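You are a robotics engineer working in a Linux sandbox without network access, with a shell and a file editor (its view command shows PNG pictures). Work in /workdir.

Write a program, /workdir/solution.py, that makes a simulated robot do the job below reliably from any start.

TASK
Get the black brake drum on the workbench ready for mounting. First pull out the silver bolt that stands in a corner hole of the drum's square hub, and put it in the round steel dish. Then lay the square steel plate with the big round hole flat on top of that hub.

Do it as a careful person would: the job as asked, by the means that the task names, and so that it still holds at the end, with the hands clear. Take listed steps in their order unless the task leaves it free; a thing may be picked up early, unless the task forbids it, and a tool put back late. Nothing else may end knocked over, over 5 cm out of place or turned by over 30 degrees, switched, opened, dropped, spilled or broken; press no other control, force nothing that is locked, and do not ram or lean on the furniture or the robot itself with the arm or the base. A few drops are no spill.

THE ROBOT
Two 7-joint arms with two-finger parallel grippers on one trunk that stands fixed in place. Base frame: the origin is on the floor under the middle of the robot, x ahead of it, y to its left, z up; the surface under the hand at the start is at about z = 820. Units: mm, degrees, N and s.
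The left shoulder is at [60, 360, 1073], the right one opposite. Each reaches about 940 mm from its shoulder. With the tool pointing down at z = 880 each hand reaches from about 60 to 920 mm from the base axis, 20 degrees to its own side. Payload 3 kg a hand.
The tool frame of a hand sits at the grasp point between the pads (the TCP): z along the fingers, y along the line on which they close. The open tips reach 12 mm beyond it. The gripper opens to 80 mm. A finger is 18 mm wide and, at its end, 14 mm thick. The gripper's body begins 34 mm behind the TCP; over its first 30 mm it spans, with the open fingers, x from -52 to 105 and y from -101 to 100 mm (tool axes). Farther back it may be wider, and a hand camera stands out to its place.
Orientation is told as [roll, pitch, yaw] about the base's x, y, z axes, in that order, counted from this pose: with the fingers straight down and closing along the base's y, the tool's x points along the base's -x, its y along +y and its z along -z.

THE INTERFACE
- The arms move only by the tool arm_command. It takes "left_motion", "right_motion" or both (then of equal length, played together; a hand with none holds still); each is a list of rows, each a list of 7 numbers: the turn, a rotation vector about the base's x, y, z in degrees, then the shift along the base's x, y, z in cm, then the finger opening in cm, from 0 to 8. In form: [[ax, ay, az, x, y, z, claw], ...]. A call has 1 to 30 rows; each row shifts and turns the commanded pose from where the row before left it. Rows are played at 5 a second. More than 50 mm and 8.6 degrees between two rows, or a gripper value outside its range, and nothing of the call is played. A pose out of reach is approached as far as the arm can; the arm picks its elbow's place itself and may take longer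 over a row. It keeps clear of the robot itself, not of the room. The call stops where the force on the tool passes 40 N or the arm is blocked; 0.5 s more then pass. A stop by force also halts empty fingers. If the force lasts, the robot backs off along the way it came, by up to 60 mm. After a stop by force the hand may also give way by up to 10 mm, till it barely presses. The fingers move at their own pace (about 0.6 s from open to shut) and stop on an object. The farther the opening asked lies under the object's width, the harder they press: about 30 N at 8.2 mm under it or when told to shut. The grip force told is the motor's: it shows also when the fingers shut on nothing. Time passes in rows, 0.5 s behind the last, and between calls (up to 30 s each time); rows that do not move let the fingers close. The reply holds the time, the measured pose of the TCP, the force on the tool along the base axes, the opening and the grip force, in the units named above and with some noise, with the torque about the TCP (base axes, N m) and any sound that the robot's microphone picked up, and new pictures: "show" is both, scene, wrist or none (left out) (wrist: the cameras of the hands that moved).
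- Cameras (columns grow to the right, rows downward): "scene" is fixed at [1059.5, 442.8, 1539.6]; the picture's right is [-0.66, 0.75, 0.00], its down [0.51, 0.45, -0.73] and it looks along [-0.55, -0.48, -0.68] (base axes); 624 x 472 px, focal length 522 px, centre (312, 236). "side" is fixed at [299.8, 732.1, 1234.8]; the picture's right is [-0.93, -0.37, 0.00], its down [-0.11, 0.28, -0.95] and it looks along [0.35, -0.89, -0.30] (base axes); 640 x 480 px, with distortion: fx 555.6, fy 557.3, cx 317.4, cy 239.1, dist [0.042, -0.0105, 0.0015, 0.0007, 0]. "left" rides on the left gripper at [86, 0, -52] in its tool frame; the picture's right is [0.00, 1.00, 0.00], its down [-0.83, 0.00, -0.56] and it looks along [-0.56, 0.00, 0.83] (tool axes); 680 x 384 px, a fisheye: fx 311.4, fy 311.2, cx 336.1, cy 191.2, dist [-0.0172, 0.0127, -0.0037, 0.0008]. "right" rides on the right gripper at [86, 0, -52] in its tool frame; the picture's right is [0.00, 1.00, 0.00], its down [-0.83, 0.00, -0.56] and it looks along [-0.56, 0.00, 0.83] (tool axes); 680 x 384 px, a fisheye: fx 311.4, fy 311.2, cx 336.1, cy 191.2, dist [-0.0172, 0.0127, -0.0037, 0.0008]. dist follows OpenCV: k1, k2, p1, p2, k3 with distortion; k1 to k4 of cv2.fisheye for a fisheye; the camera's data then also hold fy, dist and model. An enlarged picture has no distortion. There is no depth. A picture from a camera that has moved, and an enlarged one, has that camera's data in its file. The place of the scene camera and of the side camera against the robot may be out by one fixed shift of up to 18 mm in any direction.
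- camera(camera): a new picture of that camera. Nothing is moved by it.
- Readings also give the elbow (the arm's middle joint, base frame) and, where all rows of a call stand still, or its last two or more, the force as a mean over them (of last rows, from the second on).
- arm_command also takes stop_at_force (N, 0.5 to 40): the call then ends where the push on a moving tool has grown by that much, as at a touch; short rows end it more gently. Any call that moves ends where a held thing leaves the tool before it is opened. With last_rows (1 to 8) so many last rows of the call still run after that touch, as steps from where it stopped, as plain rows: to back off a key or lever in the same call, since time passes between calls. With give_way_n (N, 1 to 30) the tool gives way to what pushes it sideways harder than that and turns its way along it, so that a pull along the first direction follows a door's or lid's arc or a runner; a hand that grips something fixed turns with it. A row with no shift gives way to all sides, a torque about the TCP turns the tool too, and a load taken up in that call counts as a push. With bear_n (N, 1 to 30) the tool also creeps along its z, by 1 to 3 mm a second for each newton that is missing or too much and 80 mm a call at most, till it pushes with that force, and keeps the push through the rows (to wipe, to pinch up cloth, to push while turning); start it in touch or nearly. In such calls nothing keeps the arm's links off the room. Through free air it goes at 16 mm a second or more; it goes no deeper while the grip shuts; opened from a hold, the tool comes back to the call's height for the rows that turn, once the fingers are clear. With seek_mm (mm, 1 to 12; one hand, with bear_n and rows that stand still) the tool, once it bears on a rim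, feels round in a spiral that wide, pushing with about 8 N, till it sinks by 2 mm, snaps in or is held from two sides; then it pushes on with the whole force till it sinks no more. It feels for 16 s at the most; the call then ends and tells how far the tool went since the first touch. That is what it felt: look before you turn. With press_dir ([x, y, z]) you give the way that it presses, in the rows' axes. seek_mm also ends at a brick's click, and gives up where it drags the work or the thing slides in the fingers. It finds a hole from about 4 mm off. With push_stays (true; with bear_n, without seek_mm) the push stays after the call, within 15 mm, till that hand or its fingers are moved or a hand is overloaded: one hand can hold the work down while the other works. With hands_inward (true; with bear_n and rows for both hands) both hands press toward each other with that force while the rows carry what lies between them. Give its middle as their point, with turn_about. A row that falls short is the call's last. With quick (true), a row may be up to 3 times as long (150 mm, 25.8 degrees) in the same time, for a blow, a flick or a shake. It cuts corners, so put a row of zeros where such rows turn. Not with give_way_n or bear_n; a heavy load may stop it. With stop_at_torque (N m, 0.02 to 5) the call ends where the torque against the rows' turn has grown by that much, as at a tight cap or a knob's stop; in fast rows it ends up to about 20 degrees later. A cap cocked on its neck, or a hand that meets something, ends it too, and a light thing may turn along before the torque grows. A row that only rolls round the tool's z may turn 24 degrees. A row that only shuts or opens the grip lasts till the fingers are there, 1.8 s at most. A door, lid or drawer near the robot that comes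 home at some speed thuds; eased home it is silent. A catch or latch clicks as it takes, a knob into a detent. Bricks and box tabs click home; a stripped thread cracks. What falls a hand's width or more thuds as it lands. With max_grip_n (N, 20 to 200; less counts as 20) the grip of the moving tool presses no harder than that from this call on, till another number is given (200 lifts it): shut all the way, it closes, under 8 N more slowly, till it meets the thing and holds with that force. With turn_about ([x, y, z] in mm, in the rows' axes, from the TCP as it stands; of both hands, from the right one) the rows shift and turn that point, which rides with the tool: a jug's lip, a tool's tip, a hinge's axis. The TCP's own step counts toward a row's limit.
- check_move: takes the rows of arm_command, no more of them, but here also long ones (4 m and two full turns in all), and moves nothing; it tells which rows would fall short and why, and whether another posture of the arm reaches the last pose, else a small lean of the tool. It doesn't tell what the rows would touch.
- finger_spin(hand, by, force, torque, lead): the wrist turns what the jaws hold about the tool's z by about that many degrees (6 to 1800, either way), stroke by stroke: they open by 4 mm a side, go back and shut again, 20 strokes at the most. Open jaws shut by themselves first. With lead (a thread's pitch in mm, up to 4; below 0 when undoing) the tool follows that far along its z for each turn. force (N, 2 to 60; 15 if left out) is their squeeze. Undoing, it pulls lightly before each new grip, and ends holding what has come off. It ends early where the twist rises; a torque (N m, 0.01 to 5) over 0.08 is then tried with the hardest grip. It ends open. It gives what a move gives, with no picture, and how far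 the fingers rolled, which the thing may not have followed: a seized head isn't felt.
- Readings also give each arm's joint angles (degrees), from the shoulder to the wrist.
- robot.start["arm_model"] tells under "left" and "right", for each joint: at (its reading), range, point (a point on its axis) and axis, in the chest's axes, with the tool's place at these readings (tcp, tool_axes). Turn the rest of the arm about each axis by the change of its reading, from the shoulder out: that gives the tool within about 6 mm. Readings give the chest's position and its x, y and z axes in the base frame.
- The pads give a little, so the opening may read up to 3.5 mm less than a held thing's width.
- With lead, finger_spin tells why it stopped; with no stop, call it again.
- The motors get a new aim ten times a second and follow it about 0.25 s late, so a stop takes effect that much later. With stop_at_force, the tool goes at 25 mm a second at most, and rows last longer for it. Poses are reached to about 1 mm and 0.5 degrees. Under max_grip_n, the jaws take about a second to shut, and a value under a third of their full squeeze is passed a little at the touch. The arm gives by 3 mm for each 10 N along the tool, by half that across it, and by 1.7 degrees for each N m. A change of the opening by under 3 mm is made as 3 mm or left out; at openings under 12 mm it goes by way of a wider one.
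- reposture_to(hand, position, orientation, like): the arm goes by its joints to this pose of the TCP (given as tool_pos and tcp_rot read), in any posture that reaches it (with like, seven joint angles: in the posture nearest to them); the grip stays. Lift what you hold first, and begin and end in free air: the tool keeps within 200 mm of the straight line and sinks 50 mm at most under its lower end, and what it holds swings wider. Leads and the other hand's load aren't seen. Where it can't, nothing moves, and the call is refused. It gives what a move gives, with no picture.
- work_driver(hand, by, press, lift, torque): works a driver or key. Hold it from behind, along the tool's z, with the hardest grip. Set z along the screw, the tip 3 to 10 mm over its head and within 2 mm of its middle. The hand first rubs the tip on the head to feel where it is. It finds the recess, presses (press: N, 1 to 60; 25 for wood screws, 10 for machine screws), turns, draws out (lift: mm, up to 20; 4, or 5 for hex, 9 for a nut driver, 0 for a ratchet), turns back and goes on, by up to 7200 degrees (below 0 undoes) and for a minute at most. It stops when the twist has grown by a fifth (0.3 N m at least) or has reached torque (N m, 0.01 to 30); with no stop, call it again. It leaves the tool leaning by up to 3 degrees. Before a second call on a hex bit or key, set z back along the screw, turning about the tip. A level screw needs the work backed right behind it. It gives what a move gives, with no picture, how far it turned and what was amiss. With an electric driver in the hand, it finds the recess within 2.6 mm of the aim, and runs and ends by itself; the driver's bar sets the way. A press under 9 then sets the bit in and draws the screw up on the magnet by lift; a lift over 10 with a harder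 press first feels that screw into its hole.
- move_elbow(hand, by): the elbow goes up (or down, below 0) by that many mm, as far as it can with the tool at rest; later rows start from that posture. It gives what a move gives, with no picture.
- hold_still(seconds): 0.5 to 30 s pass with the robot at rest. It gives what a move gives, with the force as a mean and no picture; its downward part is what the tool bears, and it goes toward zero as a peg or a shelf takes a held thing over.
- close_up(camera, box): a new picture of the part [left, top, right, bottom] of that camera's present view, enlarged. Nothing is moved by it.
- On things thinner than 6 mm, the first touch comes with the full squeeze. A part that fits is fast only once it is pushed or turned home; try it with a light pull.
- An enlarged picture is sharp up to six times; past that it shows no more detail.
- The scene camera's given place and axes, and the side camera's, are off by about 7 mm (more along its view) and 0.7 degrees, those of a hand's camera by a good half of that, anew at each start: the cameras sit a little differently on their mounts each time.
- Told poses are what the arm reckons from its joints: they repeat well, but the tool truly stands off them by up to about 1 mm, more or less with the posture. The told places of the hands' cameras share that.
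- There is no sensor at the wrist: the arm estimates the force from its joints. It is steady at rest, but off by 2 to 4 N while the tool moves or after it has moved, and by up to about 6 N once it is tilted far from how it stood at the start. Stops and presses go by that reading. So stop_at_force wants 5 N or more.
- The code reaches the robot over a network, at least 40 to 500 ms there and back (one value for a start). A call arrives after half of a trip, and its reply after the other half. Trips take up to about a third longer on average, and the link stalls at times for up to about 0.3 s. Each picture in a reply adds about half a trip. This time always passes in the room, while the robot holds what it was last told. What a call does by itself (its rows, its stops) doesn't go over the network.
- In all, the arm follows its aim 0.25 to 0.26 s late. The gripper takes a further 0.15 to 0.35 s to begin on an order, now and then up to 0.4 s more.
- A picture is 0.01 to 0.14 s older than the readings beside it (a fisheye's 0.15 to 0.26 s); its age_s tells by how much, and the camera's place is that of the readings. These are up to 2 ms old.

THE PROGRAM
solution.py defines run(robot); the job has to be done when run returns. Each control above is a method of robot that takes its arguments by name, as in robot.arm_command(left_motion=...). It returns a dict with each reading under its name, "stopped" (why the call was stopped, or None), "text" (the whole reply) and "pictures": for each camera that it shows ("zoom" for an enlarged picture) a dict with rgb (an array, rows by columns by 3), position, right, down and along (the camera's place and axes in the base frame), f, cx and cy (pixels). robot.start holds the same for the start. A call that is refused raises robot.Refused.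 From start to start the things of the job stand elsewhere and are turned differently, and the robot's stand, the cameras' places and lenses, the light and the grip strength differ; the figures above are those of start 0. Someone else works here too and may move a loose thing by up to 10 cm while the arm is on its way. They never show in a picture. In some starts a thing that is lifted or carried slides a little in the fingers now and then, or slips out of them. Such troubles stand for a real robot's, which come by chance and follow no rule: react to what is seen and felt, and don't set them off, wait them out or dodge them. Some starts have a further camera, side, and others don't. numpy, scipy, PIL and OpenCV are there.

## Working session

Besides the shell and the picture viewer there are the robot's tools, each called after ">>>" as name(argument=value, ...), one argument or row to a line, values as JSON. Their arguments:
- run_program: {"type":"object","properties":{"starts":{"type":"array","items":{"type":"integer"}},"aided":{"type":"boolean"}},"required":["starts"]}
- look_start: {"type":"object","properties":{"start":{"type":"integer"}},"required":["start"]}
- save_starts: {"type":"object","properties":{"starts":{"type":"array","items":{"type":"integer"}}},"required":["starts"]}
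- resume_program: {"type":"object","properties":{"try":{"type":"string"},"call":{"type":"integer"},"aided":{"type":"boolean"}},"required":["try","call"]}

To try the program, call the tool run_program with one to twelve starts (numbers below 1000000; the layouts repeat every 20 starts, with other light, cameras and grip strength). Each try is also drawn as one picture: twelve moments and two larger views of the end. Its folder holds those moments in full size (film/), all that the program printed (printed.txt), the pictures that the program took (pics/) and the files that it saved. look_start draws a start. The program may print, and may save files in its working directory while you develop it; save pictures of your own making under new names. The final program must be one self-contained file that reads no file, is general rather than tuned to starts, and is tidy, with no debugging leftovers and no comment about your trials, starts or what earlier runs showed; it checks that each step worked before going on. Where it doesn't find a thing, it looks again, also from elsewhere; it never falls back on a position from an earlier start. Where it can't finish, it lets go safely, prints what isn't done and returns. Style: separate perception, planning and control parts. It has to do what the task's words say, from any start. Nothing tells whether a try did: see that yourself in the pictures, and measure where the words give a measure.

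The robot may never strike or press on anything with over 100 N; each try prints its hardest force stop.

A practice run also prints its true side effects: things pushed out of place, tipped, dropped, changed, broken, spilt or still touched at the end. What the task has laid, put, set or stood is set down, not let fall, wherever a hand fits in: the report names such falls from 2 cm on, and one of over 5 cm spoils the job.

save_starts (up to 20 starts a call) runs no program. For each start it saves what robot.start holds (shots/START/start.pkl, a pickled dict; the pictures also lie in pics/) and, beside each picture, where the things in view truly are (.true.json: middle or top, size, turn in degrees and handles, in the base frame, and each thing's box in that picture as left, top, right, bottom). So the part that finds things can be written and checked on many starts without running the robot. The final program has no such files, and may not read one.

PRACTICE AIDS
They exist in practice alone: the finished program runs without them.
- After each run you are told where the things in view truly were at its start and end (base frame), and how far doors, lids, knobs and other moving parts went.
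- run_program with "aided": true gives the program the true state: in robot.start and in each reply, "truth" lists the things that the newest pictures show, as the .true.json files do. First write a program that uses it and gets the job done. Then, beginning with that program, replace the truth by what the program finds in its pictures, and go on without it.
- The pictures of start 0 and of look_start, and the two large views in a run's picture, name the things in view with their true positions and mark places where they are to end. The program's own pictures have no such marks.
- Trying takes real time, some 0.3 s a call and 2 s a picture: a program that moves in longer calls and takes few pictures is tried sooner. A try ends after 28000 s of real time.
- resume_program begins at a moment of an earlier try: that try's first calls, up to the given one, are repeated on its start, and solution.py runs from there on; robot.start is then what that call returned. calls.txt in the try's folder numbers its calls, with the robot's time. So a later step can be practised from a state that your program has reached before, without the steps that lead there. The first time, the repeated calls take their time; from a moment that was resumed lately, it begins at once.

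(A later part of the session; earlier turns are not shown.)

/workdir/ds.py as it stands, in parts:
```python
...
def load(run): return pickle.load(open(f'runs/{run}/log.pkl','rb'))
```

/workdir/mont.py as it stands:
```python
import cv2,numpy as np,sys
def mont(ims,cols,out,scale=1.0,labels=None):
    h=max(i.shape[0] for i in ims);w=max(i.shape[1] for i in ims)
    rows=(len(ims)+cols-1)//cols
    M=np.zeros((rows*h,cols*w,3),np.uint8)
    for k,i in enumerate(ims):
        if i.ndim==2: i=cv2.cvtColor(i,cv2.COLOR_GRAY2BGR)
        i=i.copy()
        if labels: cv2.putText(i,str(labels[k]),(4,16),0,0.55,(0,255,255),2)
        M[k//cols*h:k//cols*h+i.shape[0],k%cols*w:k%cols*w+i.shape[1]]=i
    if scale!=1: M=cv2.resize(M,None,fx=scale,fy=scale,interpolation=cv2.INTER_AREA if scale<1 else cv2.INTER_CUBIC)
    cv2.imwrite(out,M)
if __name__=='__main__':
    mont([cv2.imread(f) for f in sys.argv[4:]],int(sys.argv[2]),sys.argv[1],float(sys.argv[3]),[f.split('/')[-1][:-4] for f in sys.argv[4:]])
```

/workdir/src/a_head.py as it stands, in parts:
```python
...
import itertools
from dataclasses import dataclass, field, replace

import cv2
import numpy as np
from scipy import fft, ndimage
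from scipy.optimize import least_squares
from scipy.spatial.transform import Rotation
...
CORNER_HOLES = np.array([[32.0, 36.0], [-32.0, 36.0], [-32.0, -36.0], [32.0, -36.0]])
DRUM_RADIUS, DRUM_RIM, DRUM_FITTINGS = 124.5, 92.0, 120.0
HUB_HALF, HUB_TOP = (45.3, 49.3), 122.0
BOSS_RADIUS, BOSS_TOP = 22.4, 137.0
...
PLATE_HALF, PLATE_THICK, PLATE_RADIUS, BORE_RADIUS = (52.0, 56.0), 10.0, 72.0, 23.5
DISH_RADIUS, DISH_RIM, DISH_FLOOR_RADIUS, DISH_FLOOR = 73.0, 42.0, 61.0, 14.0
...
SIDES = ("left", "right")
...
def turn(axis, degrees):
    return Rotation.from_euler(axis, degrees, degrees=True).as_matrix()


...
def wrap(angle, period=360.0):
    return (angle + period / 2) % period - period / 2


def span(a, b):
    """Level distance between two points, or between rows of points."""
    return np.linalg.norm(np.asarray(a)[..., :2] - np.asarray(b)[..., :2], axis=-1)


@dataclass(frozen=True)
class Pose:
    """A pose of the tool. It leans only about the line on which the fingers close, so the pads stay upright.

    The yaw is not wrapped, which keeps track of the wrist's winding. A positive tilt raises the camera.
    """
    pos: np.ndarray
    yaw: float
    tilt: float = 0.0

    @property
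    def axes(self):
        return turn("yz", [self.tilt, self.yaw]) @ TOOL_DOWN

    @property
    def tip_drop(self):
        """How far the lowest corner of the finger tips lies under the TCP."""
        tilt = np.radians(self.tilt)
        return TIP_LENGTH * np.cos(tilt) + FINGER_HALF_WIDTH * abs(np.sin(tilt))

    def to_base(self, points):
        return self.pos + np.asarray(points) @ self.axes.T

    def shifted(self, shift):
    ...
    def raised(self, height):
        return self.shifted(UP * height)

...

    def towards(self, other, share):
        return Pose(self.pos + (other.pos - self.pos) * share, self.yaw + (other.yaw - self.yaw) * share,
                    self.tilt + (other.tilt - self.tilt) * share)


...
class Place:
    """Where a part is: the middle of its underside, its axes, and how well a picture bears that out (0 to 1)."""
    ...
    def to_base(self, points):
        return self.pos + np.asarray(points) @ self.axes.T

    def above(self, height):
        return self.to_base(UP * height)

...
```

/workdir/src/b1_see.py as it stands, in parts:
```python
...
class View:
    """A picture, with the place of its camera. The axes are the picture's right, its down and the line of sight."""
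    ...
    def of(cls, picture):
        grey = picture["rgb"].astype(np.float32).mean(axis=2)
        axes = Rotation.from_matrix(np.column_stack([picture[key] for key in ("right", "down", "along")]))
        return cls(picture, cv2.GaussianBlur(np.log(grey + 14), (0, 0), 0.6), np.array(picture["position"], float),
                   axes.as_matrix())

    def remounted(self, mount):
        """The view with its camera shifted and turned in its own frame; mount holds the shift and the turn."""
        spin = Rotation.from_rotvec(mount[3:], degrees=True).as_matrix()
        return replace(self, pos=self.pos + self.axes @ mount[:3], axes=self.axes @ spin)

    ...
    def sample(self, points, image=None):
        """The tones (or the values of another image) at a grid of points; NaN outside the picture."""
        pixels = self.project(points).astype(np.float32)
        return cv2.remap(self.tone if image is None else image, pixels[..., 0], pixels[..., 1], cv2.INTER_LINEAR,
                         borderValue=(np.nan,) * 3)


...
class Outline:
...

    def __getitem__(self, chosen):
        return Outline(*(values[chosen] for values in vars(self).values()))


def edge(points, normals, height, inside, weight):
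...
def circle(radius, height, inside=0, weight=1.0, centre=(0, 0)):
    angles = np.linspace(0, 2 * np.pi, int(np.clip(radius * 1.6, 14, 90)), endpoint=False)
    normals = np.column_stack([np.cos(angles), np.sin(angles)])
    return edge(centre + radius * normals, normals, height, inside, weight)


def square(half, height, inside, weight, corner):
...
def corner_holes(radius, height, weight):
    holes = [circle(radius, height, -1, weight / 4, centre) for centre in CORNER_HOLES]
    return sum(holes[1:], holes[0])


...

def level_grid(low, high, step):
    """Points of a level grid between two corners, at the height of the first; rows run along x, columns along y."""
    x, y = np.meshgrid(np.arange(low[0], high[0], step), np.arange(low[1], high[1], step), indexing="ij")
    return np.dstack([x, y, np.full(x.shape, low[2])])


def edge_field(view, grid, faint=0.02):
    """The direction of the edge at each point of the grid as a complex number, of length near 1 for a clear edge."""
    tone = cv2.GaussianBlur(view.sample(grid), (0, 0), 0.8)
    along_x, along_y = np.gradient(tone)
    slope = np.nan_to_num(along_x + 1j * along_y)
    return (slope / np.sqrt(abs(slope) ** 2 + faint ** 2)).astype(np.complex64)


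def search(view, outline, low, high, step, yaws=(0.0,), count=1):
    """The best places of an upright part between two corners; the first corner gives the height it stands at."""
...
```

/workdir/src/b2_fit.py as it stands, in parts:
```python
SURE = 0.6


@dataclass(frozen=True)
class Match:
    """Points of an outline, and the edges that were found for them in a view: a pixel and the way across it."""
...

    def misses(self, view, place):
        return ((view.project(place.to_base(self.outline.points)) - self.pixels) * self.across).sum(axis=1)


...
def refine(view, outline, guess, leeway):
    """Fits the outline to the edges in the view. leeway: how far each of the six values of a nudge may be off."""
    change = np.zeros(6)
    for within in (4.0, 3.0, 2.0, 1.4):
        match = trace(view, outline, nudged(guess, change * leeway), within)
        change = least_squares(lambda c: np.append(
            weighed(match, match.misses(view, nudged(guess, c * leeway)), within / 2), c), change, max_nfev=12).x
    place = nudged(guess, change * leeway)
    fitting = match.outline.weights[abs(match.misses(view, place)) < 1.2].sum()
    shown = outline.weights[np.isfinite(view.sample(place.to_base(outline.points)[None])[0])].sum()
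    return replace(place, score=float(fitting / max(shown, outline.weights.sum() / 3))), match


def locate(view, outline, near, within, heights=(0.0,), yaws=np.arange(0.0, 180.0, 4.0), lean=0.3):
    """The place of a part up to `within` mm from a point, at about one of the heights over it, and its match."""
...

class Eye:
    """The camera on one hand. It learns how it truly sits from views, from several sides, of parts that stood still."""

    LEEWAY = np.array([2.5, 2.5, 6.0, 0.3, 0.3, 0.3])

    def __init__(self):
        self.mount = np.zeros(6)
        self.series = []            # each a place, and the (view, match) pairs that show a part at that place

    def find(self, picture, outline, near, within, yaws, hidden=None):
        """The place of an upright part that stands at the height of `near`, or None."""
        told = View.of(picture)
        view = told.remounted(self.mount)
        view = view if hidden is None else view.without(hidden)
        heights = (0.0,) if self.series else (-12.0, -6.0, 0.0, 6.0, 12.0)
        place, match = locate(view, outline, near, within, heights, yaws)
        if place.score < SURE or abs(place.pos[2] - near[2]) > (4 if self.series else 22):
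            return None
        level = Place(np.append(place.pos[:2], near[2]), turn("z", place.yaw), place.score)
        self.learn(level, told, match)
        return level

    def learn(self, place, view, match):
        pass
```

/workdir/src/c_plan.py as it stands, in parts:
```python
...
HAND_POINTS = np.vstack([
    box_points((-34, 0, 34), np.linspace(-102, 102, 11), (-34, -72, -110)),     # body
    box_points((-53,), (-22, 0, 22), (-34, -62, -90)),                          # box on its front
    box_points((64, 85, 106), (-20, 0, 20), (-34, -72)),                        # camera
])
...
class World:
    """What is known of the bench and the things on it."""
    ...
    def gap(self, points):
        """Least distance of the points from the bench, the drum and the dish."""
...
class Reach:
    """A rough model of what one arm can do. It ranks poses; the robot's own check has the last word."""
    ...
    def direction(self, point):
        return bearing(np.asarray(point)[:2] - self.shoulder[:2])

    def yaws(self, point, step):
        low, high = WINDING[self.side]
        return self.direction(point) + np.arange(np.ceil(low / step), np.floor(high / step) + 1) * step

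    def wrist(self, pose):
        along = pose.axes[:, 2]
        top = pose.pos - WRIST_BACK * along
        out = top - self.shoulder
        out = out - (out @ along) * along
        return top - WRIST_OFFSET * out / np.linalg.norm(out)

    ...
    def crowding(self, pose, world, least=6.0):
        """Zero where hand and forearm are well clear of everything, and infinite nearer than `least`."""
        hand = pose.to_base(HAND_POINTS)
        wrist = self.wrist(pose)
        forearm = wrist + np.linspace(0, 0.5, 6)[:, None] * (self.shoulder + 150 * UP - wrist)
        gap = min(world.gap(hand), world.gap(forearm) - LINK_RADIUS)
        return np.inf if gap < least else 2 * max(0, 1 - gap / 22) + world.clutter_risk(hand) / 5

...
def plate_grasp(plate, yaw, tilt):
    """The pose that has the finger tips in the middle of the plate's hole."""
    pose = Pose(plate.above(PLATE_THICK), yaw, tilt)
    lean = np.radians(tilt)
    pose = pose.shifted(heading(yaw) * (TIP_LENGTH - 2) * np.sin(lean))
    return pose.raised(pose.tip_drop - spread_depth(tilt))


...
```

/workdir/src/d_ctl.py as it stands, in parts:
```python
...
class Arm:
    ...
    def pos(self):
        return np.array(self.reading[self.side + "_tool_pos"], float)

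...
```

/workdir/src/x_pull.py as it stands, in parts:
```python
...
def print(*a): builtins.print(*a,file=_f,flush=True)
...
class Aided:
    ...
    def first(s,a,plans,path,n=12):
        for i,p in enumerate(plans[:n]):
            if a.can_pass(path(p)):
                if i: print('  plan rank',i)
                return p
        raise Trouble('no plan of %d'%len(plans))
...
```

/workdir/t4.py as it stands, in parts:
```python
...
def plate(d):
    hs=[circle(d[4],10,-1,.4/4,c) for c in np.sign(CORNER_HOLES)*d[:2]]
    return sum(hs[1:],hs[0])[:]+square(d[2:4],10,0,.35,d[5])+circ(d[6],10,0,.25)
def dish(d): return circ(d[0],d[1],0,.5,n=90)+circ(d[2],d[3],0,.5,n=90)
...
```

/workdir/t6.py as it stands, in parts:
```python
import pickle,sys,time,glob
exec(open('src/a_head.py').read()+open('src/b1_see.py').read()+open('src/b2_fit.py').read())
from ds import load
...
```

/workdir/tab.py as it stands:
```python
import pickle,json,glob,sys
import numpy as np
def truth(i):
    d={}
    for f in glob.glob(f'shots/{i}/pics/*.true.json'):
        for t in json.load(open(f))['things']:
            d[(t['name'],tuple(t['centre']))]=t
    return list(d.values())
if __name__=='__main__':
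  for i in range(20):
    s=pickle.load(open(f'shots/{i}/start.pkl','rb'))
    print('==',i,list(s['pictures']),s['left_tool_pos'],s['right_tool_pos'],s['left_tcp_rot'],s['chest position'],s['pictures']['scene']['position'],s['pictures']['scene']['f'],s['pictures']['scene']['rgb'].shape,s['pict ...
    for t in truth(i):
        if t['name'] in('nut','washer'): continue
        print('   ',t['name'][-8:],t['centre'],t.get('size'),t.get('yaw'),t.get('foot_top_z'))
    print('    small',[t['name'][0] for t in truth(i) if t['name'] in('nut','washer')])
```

View /workdir/v/m.png

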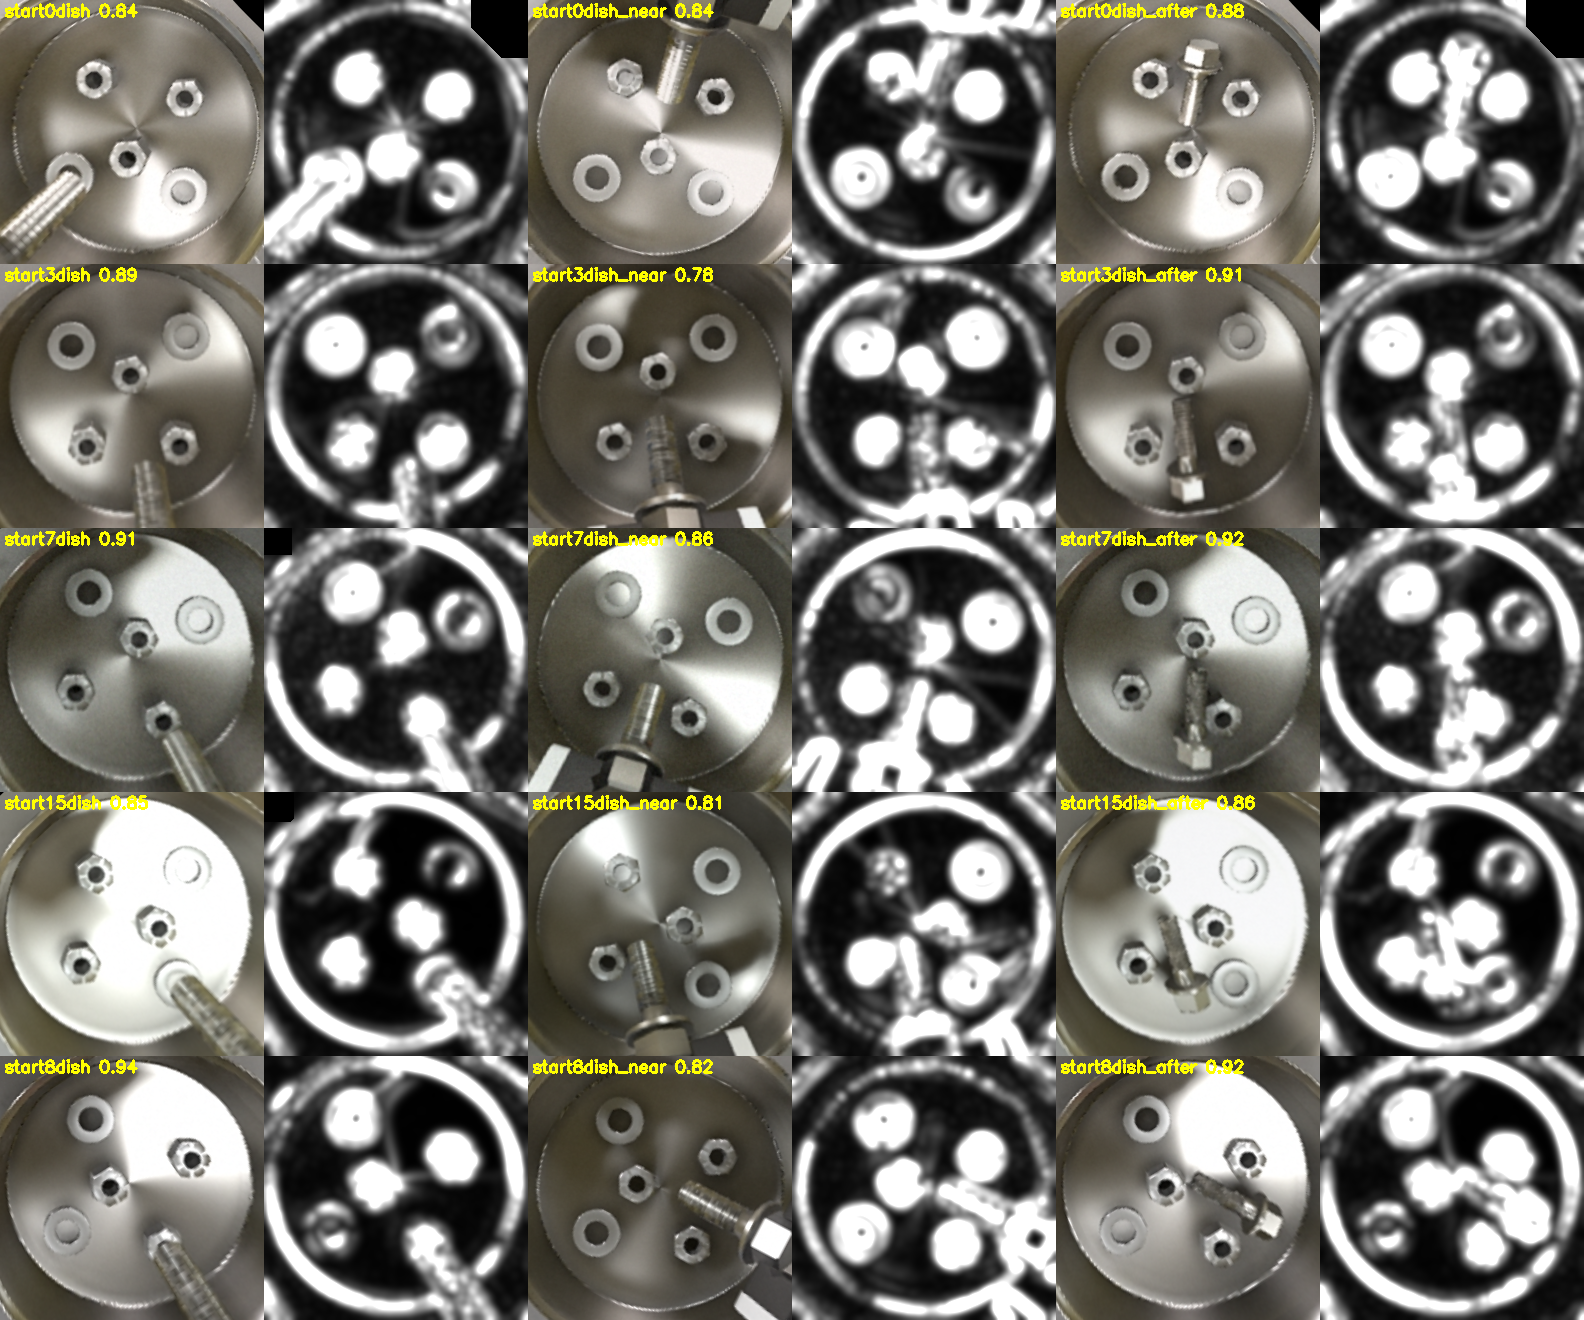

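```bash
cd /workdir; sed -n '/^def run/,$p;/def pull/,/^def/p' src/x_pull.py | head -70; for r in 1 6 18; do echo == $r; cat runs/009_start$r/dbg.txt | cut -c1-200; done
```

```text
def run(robot):
    s=Aided(robot)
    try:
        for f in (s.bolt,):
            try: f()
            except Trouble as e:
                print('TROUBLE',f.__name__,e)
                for a in s.arms.values(): s.say(a,'at')
                a.pause(2); s.shot('scene','trouble'); print(brief(s.T['silver']),brief(s.T['plate']))
                for a in s.arms.values(): s.shot(a.side,'trouble'); a.move([a.aim.raised(60)]); a.move(route(s.world,a.aim,a.reach.rest()))
                s.shot('scene','trouble2')
    finally: pickle.dump(s.log,open('log.pkl','wb'))
== 1
   17 bolt grip False right [ 747.9 -293.6  965.9] [-45. -20.] Fz 1.1 w 15.6
[[750.0, -296.0, 940.0], 159.0, 0]
   20 pull True [[750.0, -296.0, 952.0], 153.0, 0] right [ 748.3 -294.3  979.1] [-45. -20.] Fz 1.3 w 15.3
   22 pull True [[750.0, -296.0, 952.0], 135.0, 0] right [ 748.3 -294.1  979.6] [-45. -20.] Fz -1.7 w 13.8
   27 pull True [[750.0, -296.0, 952.0], 155.0, 0] right [ 747.5 -294.8  979.8] [-25. -20.] Fz -3.6 w 13.8
   33 pull False [[750.0, -295.0, 965.0], 175.0, 2] right [ 748.2 -293.6  993. ] [ -5. -20.] Fz -2.7 w 13.8
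== 6
   16 bolt grip False left [667.9 321.6 966.1] [-34. -10.] Fz 0.2 w 15.7
[[669.0, 321.0, 940.0], 1.0, 0]
   19 pull True [[670.0, 321.0, 952.0], 3.0, 0] left [668.8 321.8 978.7] [-34. -10.] Fz 0.5 w 15.4
   22 pull False [[669.0, 321.0, 964.0], 3.0, 0] left [667.8 321.7 990.4] [-34. -10.] Fz -2.4 w 15.4
== 18
   21 bolt grip False right [ 807.8 -189.5  966.5] [-37. -20.] Fz -0.7 w 15.6
[[810.0, -191.0, 940.0], 163.0, 1]
   24 pull True [[810.0, -192.0, 952.0], 140.0, 0] right [ 807.7 -190.8  979.3] [-38. -20.] Fz 0.4 w 14.0
   28 pull True [[810.0, -192.0, 952.0], 142.0, 0] right [ 807.7 -190.6  979.5] [-37. -20.] Fz -2.8 w 13.6
   34 pull True [[810.0, -192.0, 952.0], 162.0, 0] right [ 807.1 -191.5  979.6] [-18. -20.] Fz -2.4 w 13.6
   42 pull False [[811.0, -189.0, 964.0], -177.0, 2] right [ 808.4 -188.7  992.2] [  3. -20.] Fz -1.6 w 13.6
```

```bash
cd /workdir; python3 - <<'E'
import numpy as np
from tab import truth
for i in range(20):
    T=truth(i); g=lambda k:np.array([t for t in T if k in t['name']][0]['centre'][:2])
    L=np.array([60,360]);R=np.array([60,-360]); d=lambda a,b:int(np.linalg.norm(a-b))
    print(i,' '.join(f"{k} {g(k).astype(int)} L{d(g(k),L)} R{d(g(k),R)} |" for k in('drum','dish','plate')),'plate-drum',d(g('plate'),g('drum')),'dish-drum',d(g('dish'),g('drum')))
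E
```

```text
0 drum [792  14] L809 R822 | dish [ 587 -180] L754 R556 | plate [706 215] L662 R864 | plate-drum 218 dish-drum 282
1 drum [ 767 -342] L996 R707 | dish [438 -69] L571 R477 | plate [697 173] L663 R830 | plate-drum 519 dish-drum 427
2 drum [757 -92] L830 R746 | dish [ 504 -182] L700 R478 | plate [663 197] L624 R820 | plate-drum 303 dish-drum 268
3 drum [676 105] L666 R771 | dish [ 610 -292] L852 R554 | plate [892 365] L832 R1103 | plate-drum 338 dish-drum 402
4 drum [ 718 -104] L805 R706 | dish [394 -18] L504 R478 | plate [897 306] L838 R1069 | plate-drum 447 dish-drum 335
5 drum [ 759 -116] L845 R740 | dish [532  21] L581 R606 | plate [842 377] L782 R1074 | plate-drum 499 dish-drum 265
6 drum [636 357] L576 R919 | dish [552 111] L551 R681 | plate [367 502] L338 R915 | plate-drum 305 dish-drum 259
7 drum [ 770 -170] L886 R734 | dish [ 406 -182] L643 R389 | plate [632 107] L625 R738 | plate-drum 309 dish-drum 364
8 drum [798 -52] L845 R799 | dish [482 -92] L618 R499 | plate [928 474] L875 R1203 | plate-drum 541 dish-drum 318
9 drum [ 708 -118] L805 R691 | dish [ 357 -103] L550 R392 | plate [336 136] L355 R567 | plate-drum 450 dish-drum 351
10 drum [422 394] L363 R836 | dish [315  85] L375 R512 | plate [321 652] L391 R1045 | plate-drum 277 dish-drum 327
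11 drum [586 304] L528 R847 | dish [317  64] L392 R495 | plate [295 550] L302 R939 | plate-drum 381 dish-drum 360
12 drum [ 738 -113] L826 R721 | dish [ 451 -344] L805 R391 | plate [559 365] L499 R880 | plate-drum 510 dish-drum 368
13 drum [604  14] L644 R660 | dish [ 567 -311] L841 R509 | plate [758 256] L705 R930 | plate-drum 286 dish-drum 327
14 drum [ 655 -158] L788 R628 | dish [414   1] L504 R505 | plate [868 416] L809 R1120 | plate-drum 612 dish-drum 288
15 drum [ 791 -143] L887 R762 | dish [401 -35] L521 R471 | plate [918 337] L858 R1105 | plate-drum 496 dish-drum 404
16 drum [699 -91] L782 R693 | dish [ 591 -362] L896 R531 | plate [818 323] L758 R1020 | plate-drum 430 dish-drum 291
17 drum [495 396] L436 R872 | dish [444  72] L480 R577 | plate [333 736] L464 R1129 | plate-drum 376 dish-drum 327
18 drum [ 830 -236] L973 R779 | dish [489  60] L523 R600 | plate [835 247] L783 R984 | plate-drum 483 dish-drum 451
19 drum [721 -56] L781 R727 | dish [ 429 -114] L600 R443 | plate [929 341] L869 R1116 | plate-drum 448 dish-drum 297
```

```bash
cd /workdir; grep -n "def bolt" -A32 src/x_pull.py | cut -c1-220; cat runs/009_start{2,10,11}/dbg.txt | cut -c1-200; ls runs/009_start2; tail -12 runs/009_start2/calls.txt | cut -c1-260
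```

```text
37:    def bolt(s):
38-        w=s.world
39-        side=min(SIDES,key=lambda k:max(span(s.arms[k].reach.shoulder,w.drum.pos)+30,span(s.arms[k].reach.shoulder,w.dish.pos)))
40-        a=s.take(side)
41-        for wd in (0,): s.look(a,w.drum.above(HUB_TOP),'hub',wd)
42-        a.grip(BOLT_OPENING)
43-        for k in range(3):
44-            head=np.array([*s.T['silver']['centre'][:2],960.])
45-            g=s.first(a,bolt_grasps(a.reach,w,head),lambda p:route(w,a.aim,p.raised(HOVER))+[p])
46-            a.move(route(w,a.aim,g.raised(HOVER))); s.shot(side,'hub_near')
47-            if span(head,s.T['silver']['centre'])<3: break
48-        a.move([g.raised(15)],SLOW); t=a.feel_down(g.pos[2]); a.settle(g); a.grip(0); s.say(a,'bolt grip %s'%t)
49-        held=Place(head-BOLT_LENGTH*UP).seen_from(a)
50-        s.shot(side,'g'); print(brief(s.T['silver']))
51-        for k in range(5):
52-            st=a.aim; n=int(g.pos[2]+27-st.pos[2])
53-            stop=a.play([st.raised(i+1) for i in range(n)],stop_at_force=10); s.shot(side,'g'); s.say(a,'pull %s %s'%(bool(stop),brief(s.T['silver'])))
54-            if not stop: break
55-            if k: a.move([replace(a.aim,yaw=a.aim.yaw+20)],SLOW)
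56-        return
57-        a.move([g.raised(HOVER)],SLOW); s.shot(side,'bolt_held'); s.say(a,'lifted %s'%brief(s.T['silver']))
58-        s.look(a,w.dish.above(DISH_FLOOR),'dish',0,CARRY,120)
59-        for k in range(3):
60-            d0=w.dish.pos
61-            parts=np.array([t['centre'] for t in s.small])
62-            room=lambda P: np.minimum(span(P[...,None,:],parts).min(-1)-11,DISH_FLOOR_RADIUS-span(P,w.dish.pos))
63-            p=s.first(a,bolt_layings(a.reach,w,held,room),lambda p:route(w,a.aim,p.raised(HOVER),gap=15)+[p])
64-            a.move(route(w,a.aim,p.raised(HOVER),gap=15),CARRY); s.shot(side,'dish_near')
65-            if span(d0,w.dish.pos)<3: break
66-        a.move([p.raised(14)],SLOW); t=a.feel_down(p.pos[2]-3); s.say(a,'bolt down %s plan z %.1f lean %.0f'%(t,p.pos[2],held.carried_by(p).lean))
67-        s.shot(side,'bolt_down'); print('   before',brief(s.T['silver']))
68-        a.grip(BOLT_RELEASE); a.move([p.raised(HOVER)],SLOW); s.look(a,w.dish.above(DISH_FLOOR),'dish_after',0,FAST,120); print('   after',brief(s.T['silver']),'plan',held.carried_by(p).pos.round())
69-    def plate(s):
   18 bolt grip False right [705.5 -90.5 966.3] [ 23. -20.] Fz 0.2 w 15.5
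[[708.0, -90.0, 940.0], -136.0, 2]
   23 pull True [[709.0, -89.0, 952.0], -159.0, 0] right [705.6 -89.6 978.2] [ 23. -20.] Fz 0.3 w 14.0
   26 pull True [[709.0, -89.0, 952.0], -159.0, 0] right [705.6 -89.6 978.2] [ 23. -20.] Fz -1.2 w 14.0
   31 pull True [[709.0, -89.0, 952.0], -139.0, 0] right [705.8 -90.5 978.3] [ 43. -20.] Fz -3.1 w 14.0
   38 pull False [[707.0, -89.0, 966.0], -119.0, 1] right [705.4 -90.2 992.5] [ 63. -20.] Fz 0.8 w 14.0
   22 bolt grip False left [467.6 419.7 966.4] [-172.  -20.] Fz 1.7 w 13.9
[[463.0, 419.0, 940.0], 67.0, 1]
   25 pull True [[464.0, 418.0, 952.0], 67.0, 0] left [468.8 419.  977.1] [-172.  -20.] Fz 0.2 w 13.9
   29 pull False [[464.0, 418.0, 967.0], 67.0, 0] left [469.3 418.8 993.1] [-172.  -20.] Fz -0.6 w 13.9
   17 bolt grip False left [547.7 268.4 966. ] [ 19. -20.] Fz -1.7 w 14.4
[[551.0, 269.0, 940.0], -98.0, 1]
   20 pull True [[552.0, 270.0, 952.0], -101.0, 0] left [548.7 268.3 978.3] [ 19. -20.] Fz 0.4 w 14.1
   22 pull True [[552.0, 270.0, 952.0], -101.0, 0] left [548.8 268.3 978.3] [ 19. -20.] Fz -3.8 w 14.1
   28 pull False [[552.0, 271.0, 966.0], -80.0, 1] left [548.9 268.5 992.6] [ 39. -20.] Fz -2.9 w 14.1
calls.txt
dbg.txt
film
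film.png
log.pkl
pics
printed.txt
solution.py
12 18.1 s arm_command
13 18.5 s camera
14 23.2 s arm_command
15 23.6 s camera
16 25.9 s arm_command
17 26.2 s camera
18 29.4 s arm_command
19 31.4 s arm_command
20 31.8 s camera
21 34.8 s arm_command
22 38.4 s arm_command
23 38.8 s camera
```

```bash
cd /workdir; cat > t7.py <<'E'
import pickle,sys,time,glob
exec(open('src/a_head.py').read()+open('src/c_plan.py').read())
from tab import truth
def world_of(i):
    T=truth(i); w=World()
    for k in('drum','dish','plate'):
        t=[t for t in T if k in t['name']][0]; setattr(w,k,Place(np.array([*t['centre'][:2],820.]),turn('z',t['yaw'])))
    s=pickle.load(open(f'shots/{i}/start.pkl','rb'))
    return w,[Reach(k,s) for k in SIDES],s
if __name__=='__main__':
  for i in (3,4,8,14,15,19):
    w,R,s=world_of(i); r=R[0]
    print(i,span(r.shoulder,w.plate.pos).round())
    for tilt in (-25,-20,-15,-10,10,18,24,30,35,40):
        best=None
        for yaw in r.yaws(w.plate.pos,10):
            p=plate_grasp(w.plate,yaw,tilt); d=np.linalg.norm(r.wrist(p)-r.shoulder)
            if best is None or d<best[0]: best=(d,yaw-r.direction(p.pos),w.gap(p.to_base(HAND_POINTS)),r.crowding(p,w),np.linalg.norm(r.wrist(p.raised(55))-r.shoulder))
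        print('   ',tilt,np.round(best,1))
E
python3 t7.py
```

```text
3 832.0
    -25 [666.5   0.    1.7   inf 661.6]
    -20 [679.3  -0.   11.2   1.  675.6]
    -15 [6.937e+02 0.000e+00 2.120e+01 1.000e-01 6.911e+02]
    -10 [709.6   0.   31.    0.  708. ]
    10 [ 709.6 -180.    40.2    0.   708. ]
    18 [ 684.9 -180.    31.6    0.   681.7]
    24 [ 668.9 -180.    25.1    0.   664.3]
    30 [ 6.556e+02 -1.800e+02  1.880e+01  3.000e-01  6.493e+02]
    35 [ 646.6 -180.    13.4    0.8  638.9]
    40 [ 639.8 -180.     8.     1.3  630.5]
4 839.0
    -25 [673.2  -0.    1.7   inf 668.3]
    -20 [686.    0.   11.2   1.  682.3]
    -15 [7.004e+02 0.000e+00 2.120e+01 1.000e-01 6.979e+02]
    -10 [716.3   0.   31.    0.  714.7]
    10 [ 716.3 -180.    40.2    0.   714.7]
    18 [ 691.6 -180.    31.6    0.   688.4]
    24 [ 675.6 -180.    25.1    0.   671. ]
    30 [ 6.622e+02 -1.800e+02  1.880e+01  3.000e-01  6.560e+02]
    35 [ 653.2 -180.    13.4    0.8  645.6]
    40 [ 646.4 -180.     8.     1.3  637.2]
8 876.0
    -25 [709.4   0.    1.7   inf 704.8]
    -20 [722.3   0.   11.2   1.  718.9]
    -15 [7.368e+02 0.000e+00 2.120e+01 1.000e-01 7.344e+02]
    -10 [752.8   0.   31.    0.  751.2]
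    10 [ 752.8 -180.    40.2    0.   751.2]
    18 [ 727.9 -180.    31.6    0.   724.9]
    24 [ 711.9 -180.    25.1    0.   707.5]
    30 [ 6.983e+02 -1.800e+02  1.880e+01  3.000e-01  6.924e+02]
    35 [ 689.2 -180.    13.4    0.8  681.9]
    40 [ 682.1 -180.     8.     1.3  673.4]
14 810.0
    -25 [644.2   0.    1.7   inf 639.1]
    -20 [656.9  -0.   11.2   1.  653.1]
    -15 [ 6.713e+02 -0.000e+00  2.120e+01  1.000e-01  6.686e+02]
    -10 [687.1   0.   31.    0.  685.4]
    10 [ 687.1 -180.    40.2    0.   685.4]
    18 [ 662.4 -180.    31.6    0.   659.1]
    24 [ 646.6 -180.    25.1    0.   641.7]
    30 [ 6.333e+02 -1.800e+02  1.880e+01  3.000e-01  6.268e+02]
    35 [ 624.4 -180.    13.4    0.8  616.4]
    40 [ 617.8 -180.     8.     1.3  608.1]
15 858.0
    -25 [692.4   0.    1.7   inf 687.7]
    -20 [705.3   0.   11.2   1.  701.7]
    -15 [ 7.197e+02 -0.000e+00  2.120e+01  1.000e-01  7.172e+02]
    -10 [735.6   0.   31.    0.  734.1]
    10 [ 735.6 -180.    40.2    0.   734.1]
    18 [ 710.9 -180.    31.6    0.   707.7]
    24 [ 694.8 -180.    25.1    0.   690.3]
    30 [ 6.813e+02 -1.800e+02  1.880e+01  3.000e-01  6.753e+02]
    35 [ 672.2 -180.    13.4    0.8  664.8]
    40 [ 665.3 -180.     8.     1.3  656.4]
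19 869.0
    -25 [703.2   0.    1.7   inf 698.5]
    -20 [716.1  -0.   11.2   1.  712.6]
    -15 [ 7.306e+02 -0.000e+00  2.120e+01  1.000e-01  7.281e+02]
    -10 [746.5   0.   31.    0.  745. ]
    10 [ 746.5 -180.    40.2    0.   745. ]
    18 [ 721.7 -180.    31.6    0.   718.6]
    24 [ 705.7 -180.    25.1    0.   701.2]
    30 [ 6.921e+02 -1.800e+02  1.880e+01  3.000e-01  6.862e+02]
    35 [ 683.  -180.    13.4    0.8  675.7]
    40 [ 676.  -180.     8.     1.3  667.2]
```

```bash
cd /workdir; df -h . | tail -1; python3 - <<'E'
s=open('src/a_head.py').read()
s=s.replace('DRUM_RADIUS, DRUM_RIM, DRUM_FITTINGS = 124.5, 92.0, 120.0','DRUM_RADIUS, DRUM_RIM, DRUM_FITTINGS = 124.3, 94.5, 120.0')
s=s.replace('from scipy.optimize','from scipy.linalg import block_diag\nfrom scipy.optimize')
s=s.replace('''    def towards(self''','''    def swung(self, centre, degrees):
        """This pose turned about the upright line through a point."""
        return Pose(centre + turn("z", degrees) @ (self.pos - centre), self.yaw + degrees, self.tilt)

    def towards(self''')
open('src/a_head.py','w').write(s)
s=open('src/b2_fit.py').read()
s=s[:s.index('class Eye:')].replace('SURE = 0.6\n\n\n','')
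s=s.replace('''    def misses(self''','''    def __getitem__(self, chosen):
        return Match(self.outline[chosen], self.pixels[chosen], self.across[chosen])

    def misses(self''')
s=s.replace('''    fitting = match.outline.weights[abs(match.misses(view, place)) < 1.2].sum()
''','''    match = match[abs(match.misses(view, place)) < 1.3]
''').replace('float(fitting / max','float(match.outline.weights.sum() / max')
s+='''class Eye:
    """The camera on one hand. It learns how it truly sits from views, from several sides, of parts that stand still.

    Its state holds the camera's mount, and then the x, y and yaw of the part that it saw last.
    """

    def __init__(self):
        self.state = np.zeros(9)
        self.covariance = np.diag([2.5, 2.5, 6.0, 0.3, 0.3, 0.3, 1e3, 1e3, 1e3]) ** 2
        self.trained = False

    def view(self, picture):
        return View.of(picture).remounted(self.state[:6])

    def find(self, picture, part, near, within):
        """The place of an upright part that stands at the height of `near`, or None."""
        heights = (0.0,) if self.trained else (-12.0, -6.0, 0.0, 6.0, 12.0)
        place, match = locate(self.view(picture), part.outline, near, within, heights, part.yaws)
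        if place.score < SURE or abs(place.pos[2] - near[2]) > (5 if self.trained else 22):
            return None
        self.learn(View.of(picture), match, place, near[2])
        return Place(np.append(self.state[6:8], near[2]), turn("z", self.state[8]), place.score)

    def learn(self, view, match, place, z):
        """Takes in a sighting, as a further one of the last part unless that would fit badly."""
        def residuals(state, mean, root):
            part = Place(np.append(state[6:8], z), turn("z", state[8]))
            misses = match.misses(view.remounted(state[:6]), part) * np.sqrt(20 * match.outline.weights)
            return np.append(misses, root @ (state - mean))

        start = np.array([*self.state[:6], *place.pos[:2], place.yaw])
        last = np.append(self.state[:8], place.yaw + wrap(self.state[8] - place.yaw, 180))
        priors = ((start, block_diag(self.covariance[:6, :6], 1e4 * np.eye(3))),
                  (last, self.covariance + np.diag([0] * 6 + [0.2, 0.2, 0.05])))
        anew, again = (least_squares(residuals, start, args=(mean, np.linalg.cholesky(np.linalg.inv(spread)).T))
                       for mean, spread in priors)
        fit = again if again.cost < anew.cost + 8 else anew
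        self.state, self.covariance, self.trained = fit.x, np.linalg.inv(fit.jac.T @ fit.jac), True


def rough_places(view, part, z, count=3):
    """Likely places of a part anywhere on the bench, best first."""
    places = search(view, part.rough_outline, (150, -950, z), (1150, 950, z), 2.5, part.yaws[::2], 12)
    if part is DISH:
        places = [replace(place, score=place.score + glitter(view, place.above(DISH_FLOOR + 8))) for place in places]
    return sorted((place for place in places if place.score > part.rough_score), key=lambda place: -place.score)[:count]


def glitter(view, centre):
    """How much detail, other than plain edges, there is about a point. The shiny dish has a lot, painted rings none."""
    grid = level_grid(centre - (60, 60, 0), centre + (60, 60, 0), 2.0)
    edges = edge_field(view, grid, 0.03)
    detail = ndimage.gaussian_filter(abs(edges) ** 2, 4) - abs(ndimage.gaussian_filter(edges ** 2, 4))
    return float(detail[span(grid, centre) < 50].mean())


def open_holes(view, drum):
    """Tells for each corner hole of the hub whether the view shows it empty: dark, against a lighter rim."""
    def tones(radius, centre):
        return view.sample(drum.to_base(circle(radius, HUB_TOP, centre=centre).points)[None])

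    return np.array([np.percentile(tones(7.5, hole), 25) - np.median(tones(3, hole)) > 0.35 for hole in CORNER_HOLES])


@dataclass(frozen=True)
class Chart:
    """Which cells of a level grid are taken."""
    grid: np.ndarray
    taken: np.ndarray

    @property
    def step(self):
        return self.grid[1, 0, 0] - self.grid[0, 0, 0]

    @cached_property
    def distances(self):
        return ndimage.distance_transform_edt(np.pad(~self.taken, 1))[1:-1, 1:-1] * self.step

    def room(self, points):
        """The distance of points from the nearest taken cell."""
        cells = (np.asarray(points) - self.grid[0, 0])[..., :2] / self.step
        return ndimage.map_coordinates(self.distances, np.moveaxis(cells, -1, 0), order=1)


def dish_chart(view, dish):
    """What lies on the floor of the dish, told by its fine detail from the smooth sheen of the steel."""
    middle = dish.above(DISH_FLOOR + 4)
    grid = level_grid(middle - (70, 70, 0), middle + (70, 70, 0), 0.5)
    tone = view.sample(grid)
    fine = ndimage.gaussian_filter(tone, 1.0) - ndimage.gaussian_filter(tone, 3.5)
    busy = ~(ndimage.gaussian_filter(fine ** 2, 3) < 0.04 ** 2) & (span(grid, middle) < DISH_FLOOR_RADIUS - 5)
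    brush = cv2.getStructuringElement(cv2.MORPH_ELLIPSE, (11, 11))
    things = cv2.morphologyEx(cv2.morphologyEx(np.uint8(busy), cv2.MORPH_CLOSE, brush), cv2.MORPH_OPEN, brush)
    return Chart(grid, (things > 0) | (span(grid, middle) > DISH_FLOOR_RADIUS))


def bench_chart(view, z, seeds):
    """The bare bench: the smooth region that holds the seed points. Scratches and painted lines are passed over."""
    grid = level_grid((100, -950, z), (1200, 950, z), 4.0)
    colours = view.sample(grid, np.log(view.picture["rgb"].astype(np.float32) + 14))
    seen = np.isfinite(colours).all(axis=2)
    colours = ndimage.median_filter(np.nan_to_num(colours), (5, 5, 1))
    tone = colours.mean(axis=2, keepdims=True)
    slopes = [ndimage.gaussian_gradient_magnitude(layer, 0.8) for layer in np.dstack([tone, 3 * (colours - tone)]).transpose(2, 0, 1)]
    smooth = ndimage.binary_opening(seen & (np.max(slopes, axis=0) < 0.055), iterations=2)
    regions = ndimage.label(smooth)[0]
    cells = np.rint((np.asarray(seeds) - grid[0, 0])[:, :2] / 4.0).T
    votes = np.bincount(ndimage.map_coordinates(regions, cells, order=0), minlength=2)
    return Chart(grid, regions != 1 + np.argmax(votes[1:]))


'''
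open('src/b2_fit.py','w').write(s)
s=open('src/b1_see.py').read()
a=s.index('HUB = ('); b=s.index('def level_grid')
s=s[:a]+'''@dataclass(frozen=True)
class Part:
    """How a part looks from close by and from afar, and the score that it reaches at least from afar."""
    name: str
    top: float
    outline: Outline
    rough_outline: Outline
    rough_score: float
    yaws: tuple = tuple(np.arange(0.0, 180.0, 3.0))


HUB_EDGES = (corner_holes(5.0, HUB_TOP, 0.35) + square(HUB_HALF, HUB_TOP, 1, 0.4, 14.5)
             + circle(BOSS_RADIUS, BOSS_TOP - 4, 1, 0.25))
PLATE_EDGES = (corner_holes(5.8, PLATE_THICK, 0.4) + square(PLATE_HALF, PLATE_THICK, 0, 0.35, 12.5)
               + circle(BORE_RADIUS, PLATE_THICK, 0, 0.25))
DISH_EDGES = circle(DISH_RADIUS + 1.2, DISH_RIM, 0, 0.6) + circle(DISH_FLOOR_RADIUS + 2, DISH_FLOOR - 1.5, 0, 0.4)
DRUM = Part("drum", HUB_TOP, HUB_EDGES, HUB_EDGES + circle(DRUM_RADIUS, DRUM_RIM, 0, 0.5), 0.42)
PLATE = Part("plate", PLATE_THICK, PLATE_EDGES, PLATE_EDGES, 0.55)
DISH = Part("dish", DISH_FLOOR, DISH_EDGES, DISH_EDGES, 0.55, (0.0,))
SURE = 0.62                         # the share of an outline that has to fit in a close view


'''+s[b:]
open('src/b1_see.py','w').write(s)
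s=open('src/a_head.py').read()
s=s.replace('from dataclasses import dataclass, field, replace\n','from dataclasses import dataclass, field, replace\nfrom functools import cached_property\n')
open('src/a_head.py','w').write(s)
E
cat > t8.py <<'E'
import pickle,sys,time,glob
exec(open('src/a_head.py').read()+open('src/b1_see.py').read()+open('src/b2_fit.py').read())
from tab import truth
from mont import mont
ims=[];lab=[]
for i in map(int,sys.argv[1:]):
    s=pickle.load(open(f'shots/{i}/start.pkl','rb')); v=View.of(s['pictures']['scene']); t0=time.time()
    P={p.name:rough_places(v,p,820.) for p in (DRUM,DISH,PLATE)}
    print(i,{k:[round(p.score,2) for p in q] for k,q in P.items()},round(time.time()-t0,1))
    c=[q[0].pos for q in P.values()]
    seeds=[a+(b-a)*u for a,b in itertools.combinations(c,2) for u in np.linspace(0,1,20)]
    ch=bench_chart(v,820.,seeds); im=v.sample(ch.grid,v.picture['rgb'])[...,::-1].copy()
    im[ch.taken]=im[ch.taken]//2+np.uint8([0,0,100]); im[ch.distances>95]=im[ch.distances>95]//2+np.uint8([0,100,0])
    ims.append(im[20:260,100:450]); lab.append(i)
mont(ims,4,'v/m.png',1.15,lab)
E
python3 t8.py 0 3 4 8 15 18 19 28 35 38 39 48 55 58 59 24 23 14 36 53
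```

```text
/dev/vda        252G  2.1G   80G   3% /
0 {'drum': [0.77], 'dish': [0.97, 0.69, 0.55], 'plate': [0.83]} 2.6
3 {'drum': [0.87], 'dish': [1.01, 0.74, 0.58], 'plate': [0.76]} 2.4
4 {'drum': [0.83], 'dish': [1.13, 0.69, 0.65], 'plate': [0.73]} 2.3
8 {'drum': [0.76], 'dish': [1.06, 0.69, 0.6], 'plate': [0.79]} 2.4
15 {'drum': [0.73], 'dish': [0.85, 0.76, 0.64], 'plate': [0.71]} 2.4
18 {'drum': [0.78], 'dish': [0.97, 0.66, 0.6], 'plate': [0.74]} 2.3
19 {'drum': [0.75], 'dish': [0.95, 0.72, 0.6], 'plate': [0.7]} 2.3
28 {'drum': [0.74], 'dish': [0.93, 0.67, 0.59], 'plate': [0.73]} 2.7
35 {'drum': [0.84], 'dish': [1.01, 0.76, 0.65], 'plate': [0.81]} 2.7
38 {'drum': [0.85], 'dish': [0.97, 0.69, 0.59], 'plate': [0.73]} 2.5
39 {'drum': [0.87], 'dish': [1.01, 0.63, 0.59], 'plate': [0.81]} 2.3
48 {'drum': [0.76], 'dish': [0.78, 0.64, 0.59], 'plate': [0.76]} 2.6
55 {'drum': [0.85], 'dish': [0.96, 0.83, 0.58], 'plate': [0.85]} 2.3
58 {'drum': [0.8], 'dish': [1.06, 0.81, 0.64], 'plate': [0.74]} 2.2
59 {'drum': [0.83], 'dish': [0.93, 0.67, 0.61], 'plate': [0.74]} 2.2
24 {'drum': [0.86], 'dish': [0.95, 0.72, 0.55], 'plate': [0.75]} 2.3
23 {'drum': [0.83], 'dish': [1.11, 0.71, 0.58], 'plate': [0.75]} 2.1
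14 {'drum': [0.84], 'dish': [0.94, 0.75], 'plate': [0.71]} 2.2
36 {'drum': [0.64], 'dish': [0.81, 0.59], 'plate': [0.84]} 2.1
53 {'drum': [0.79], 'dish': [0.83, 0.66, 0.62], 'plate': [0.85]} 2.2
```

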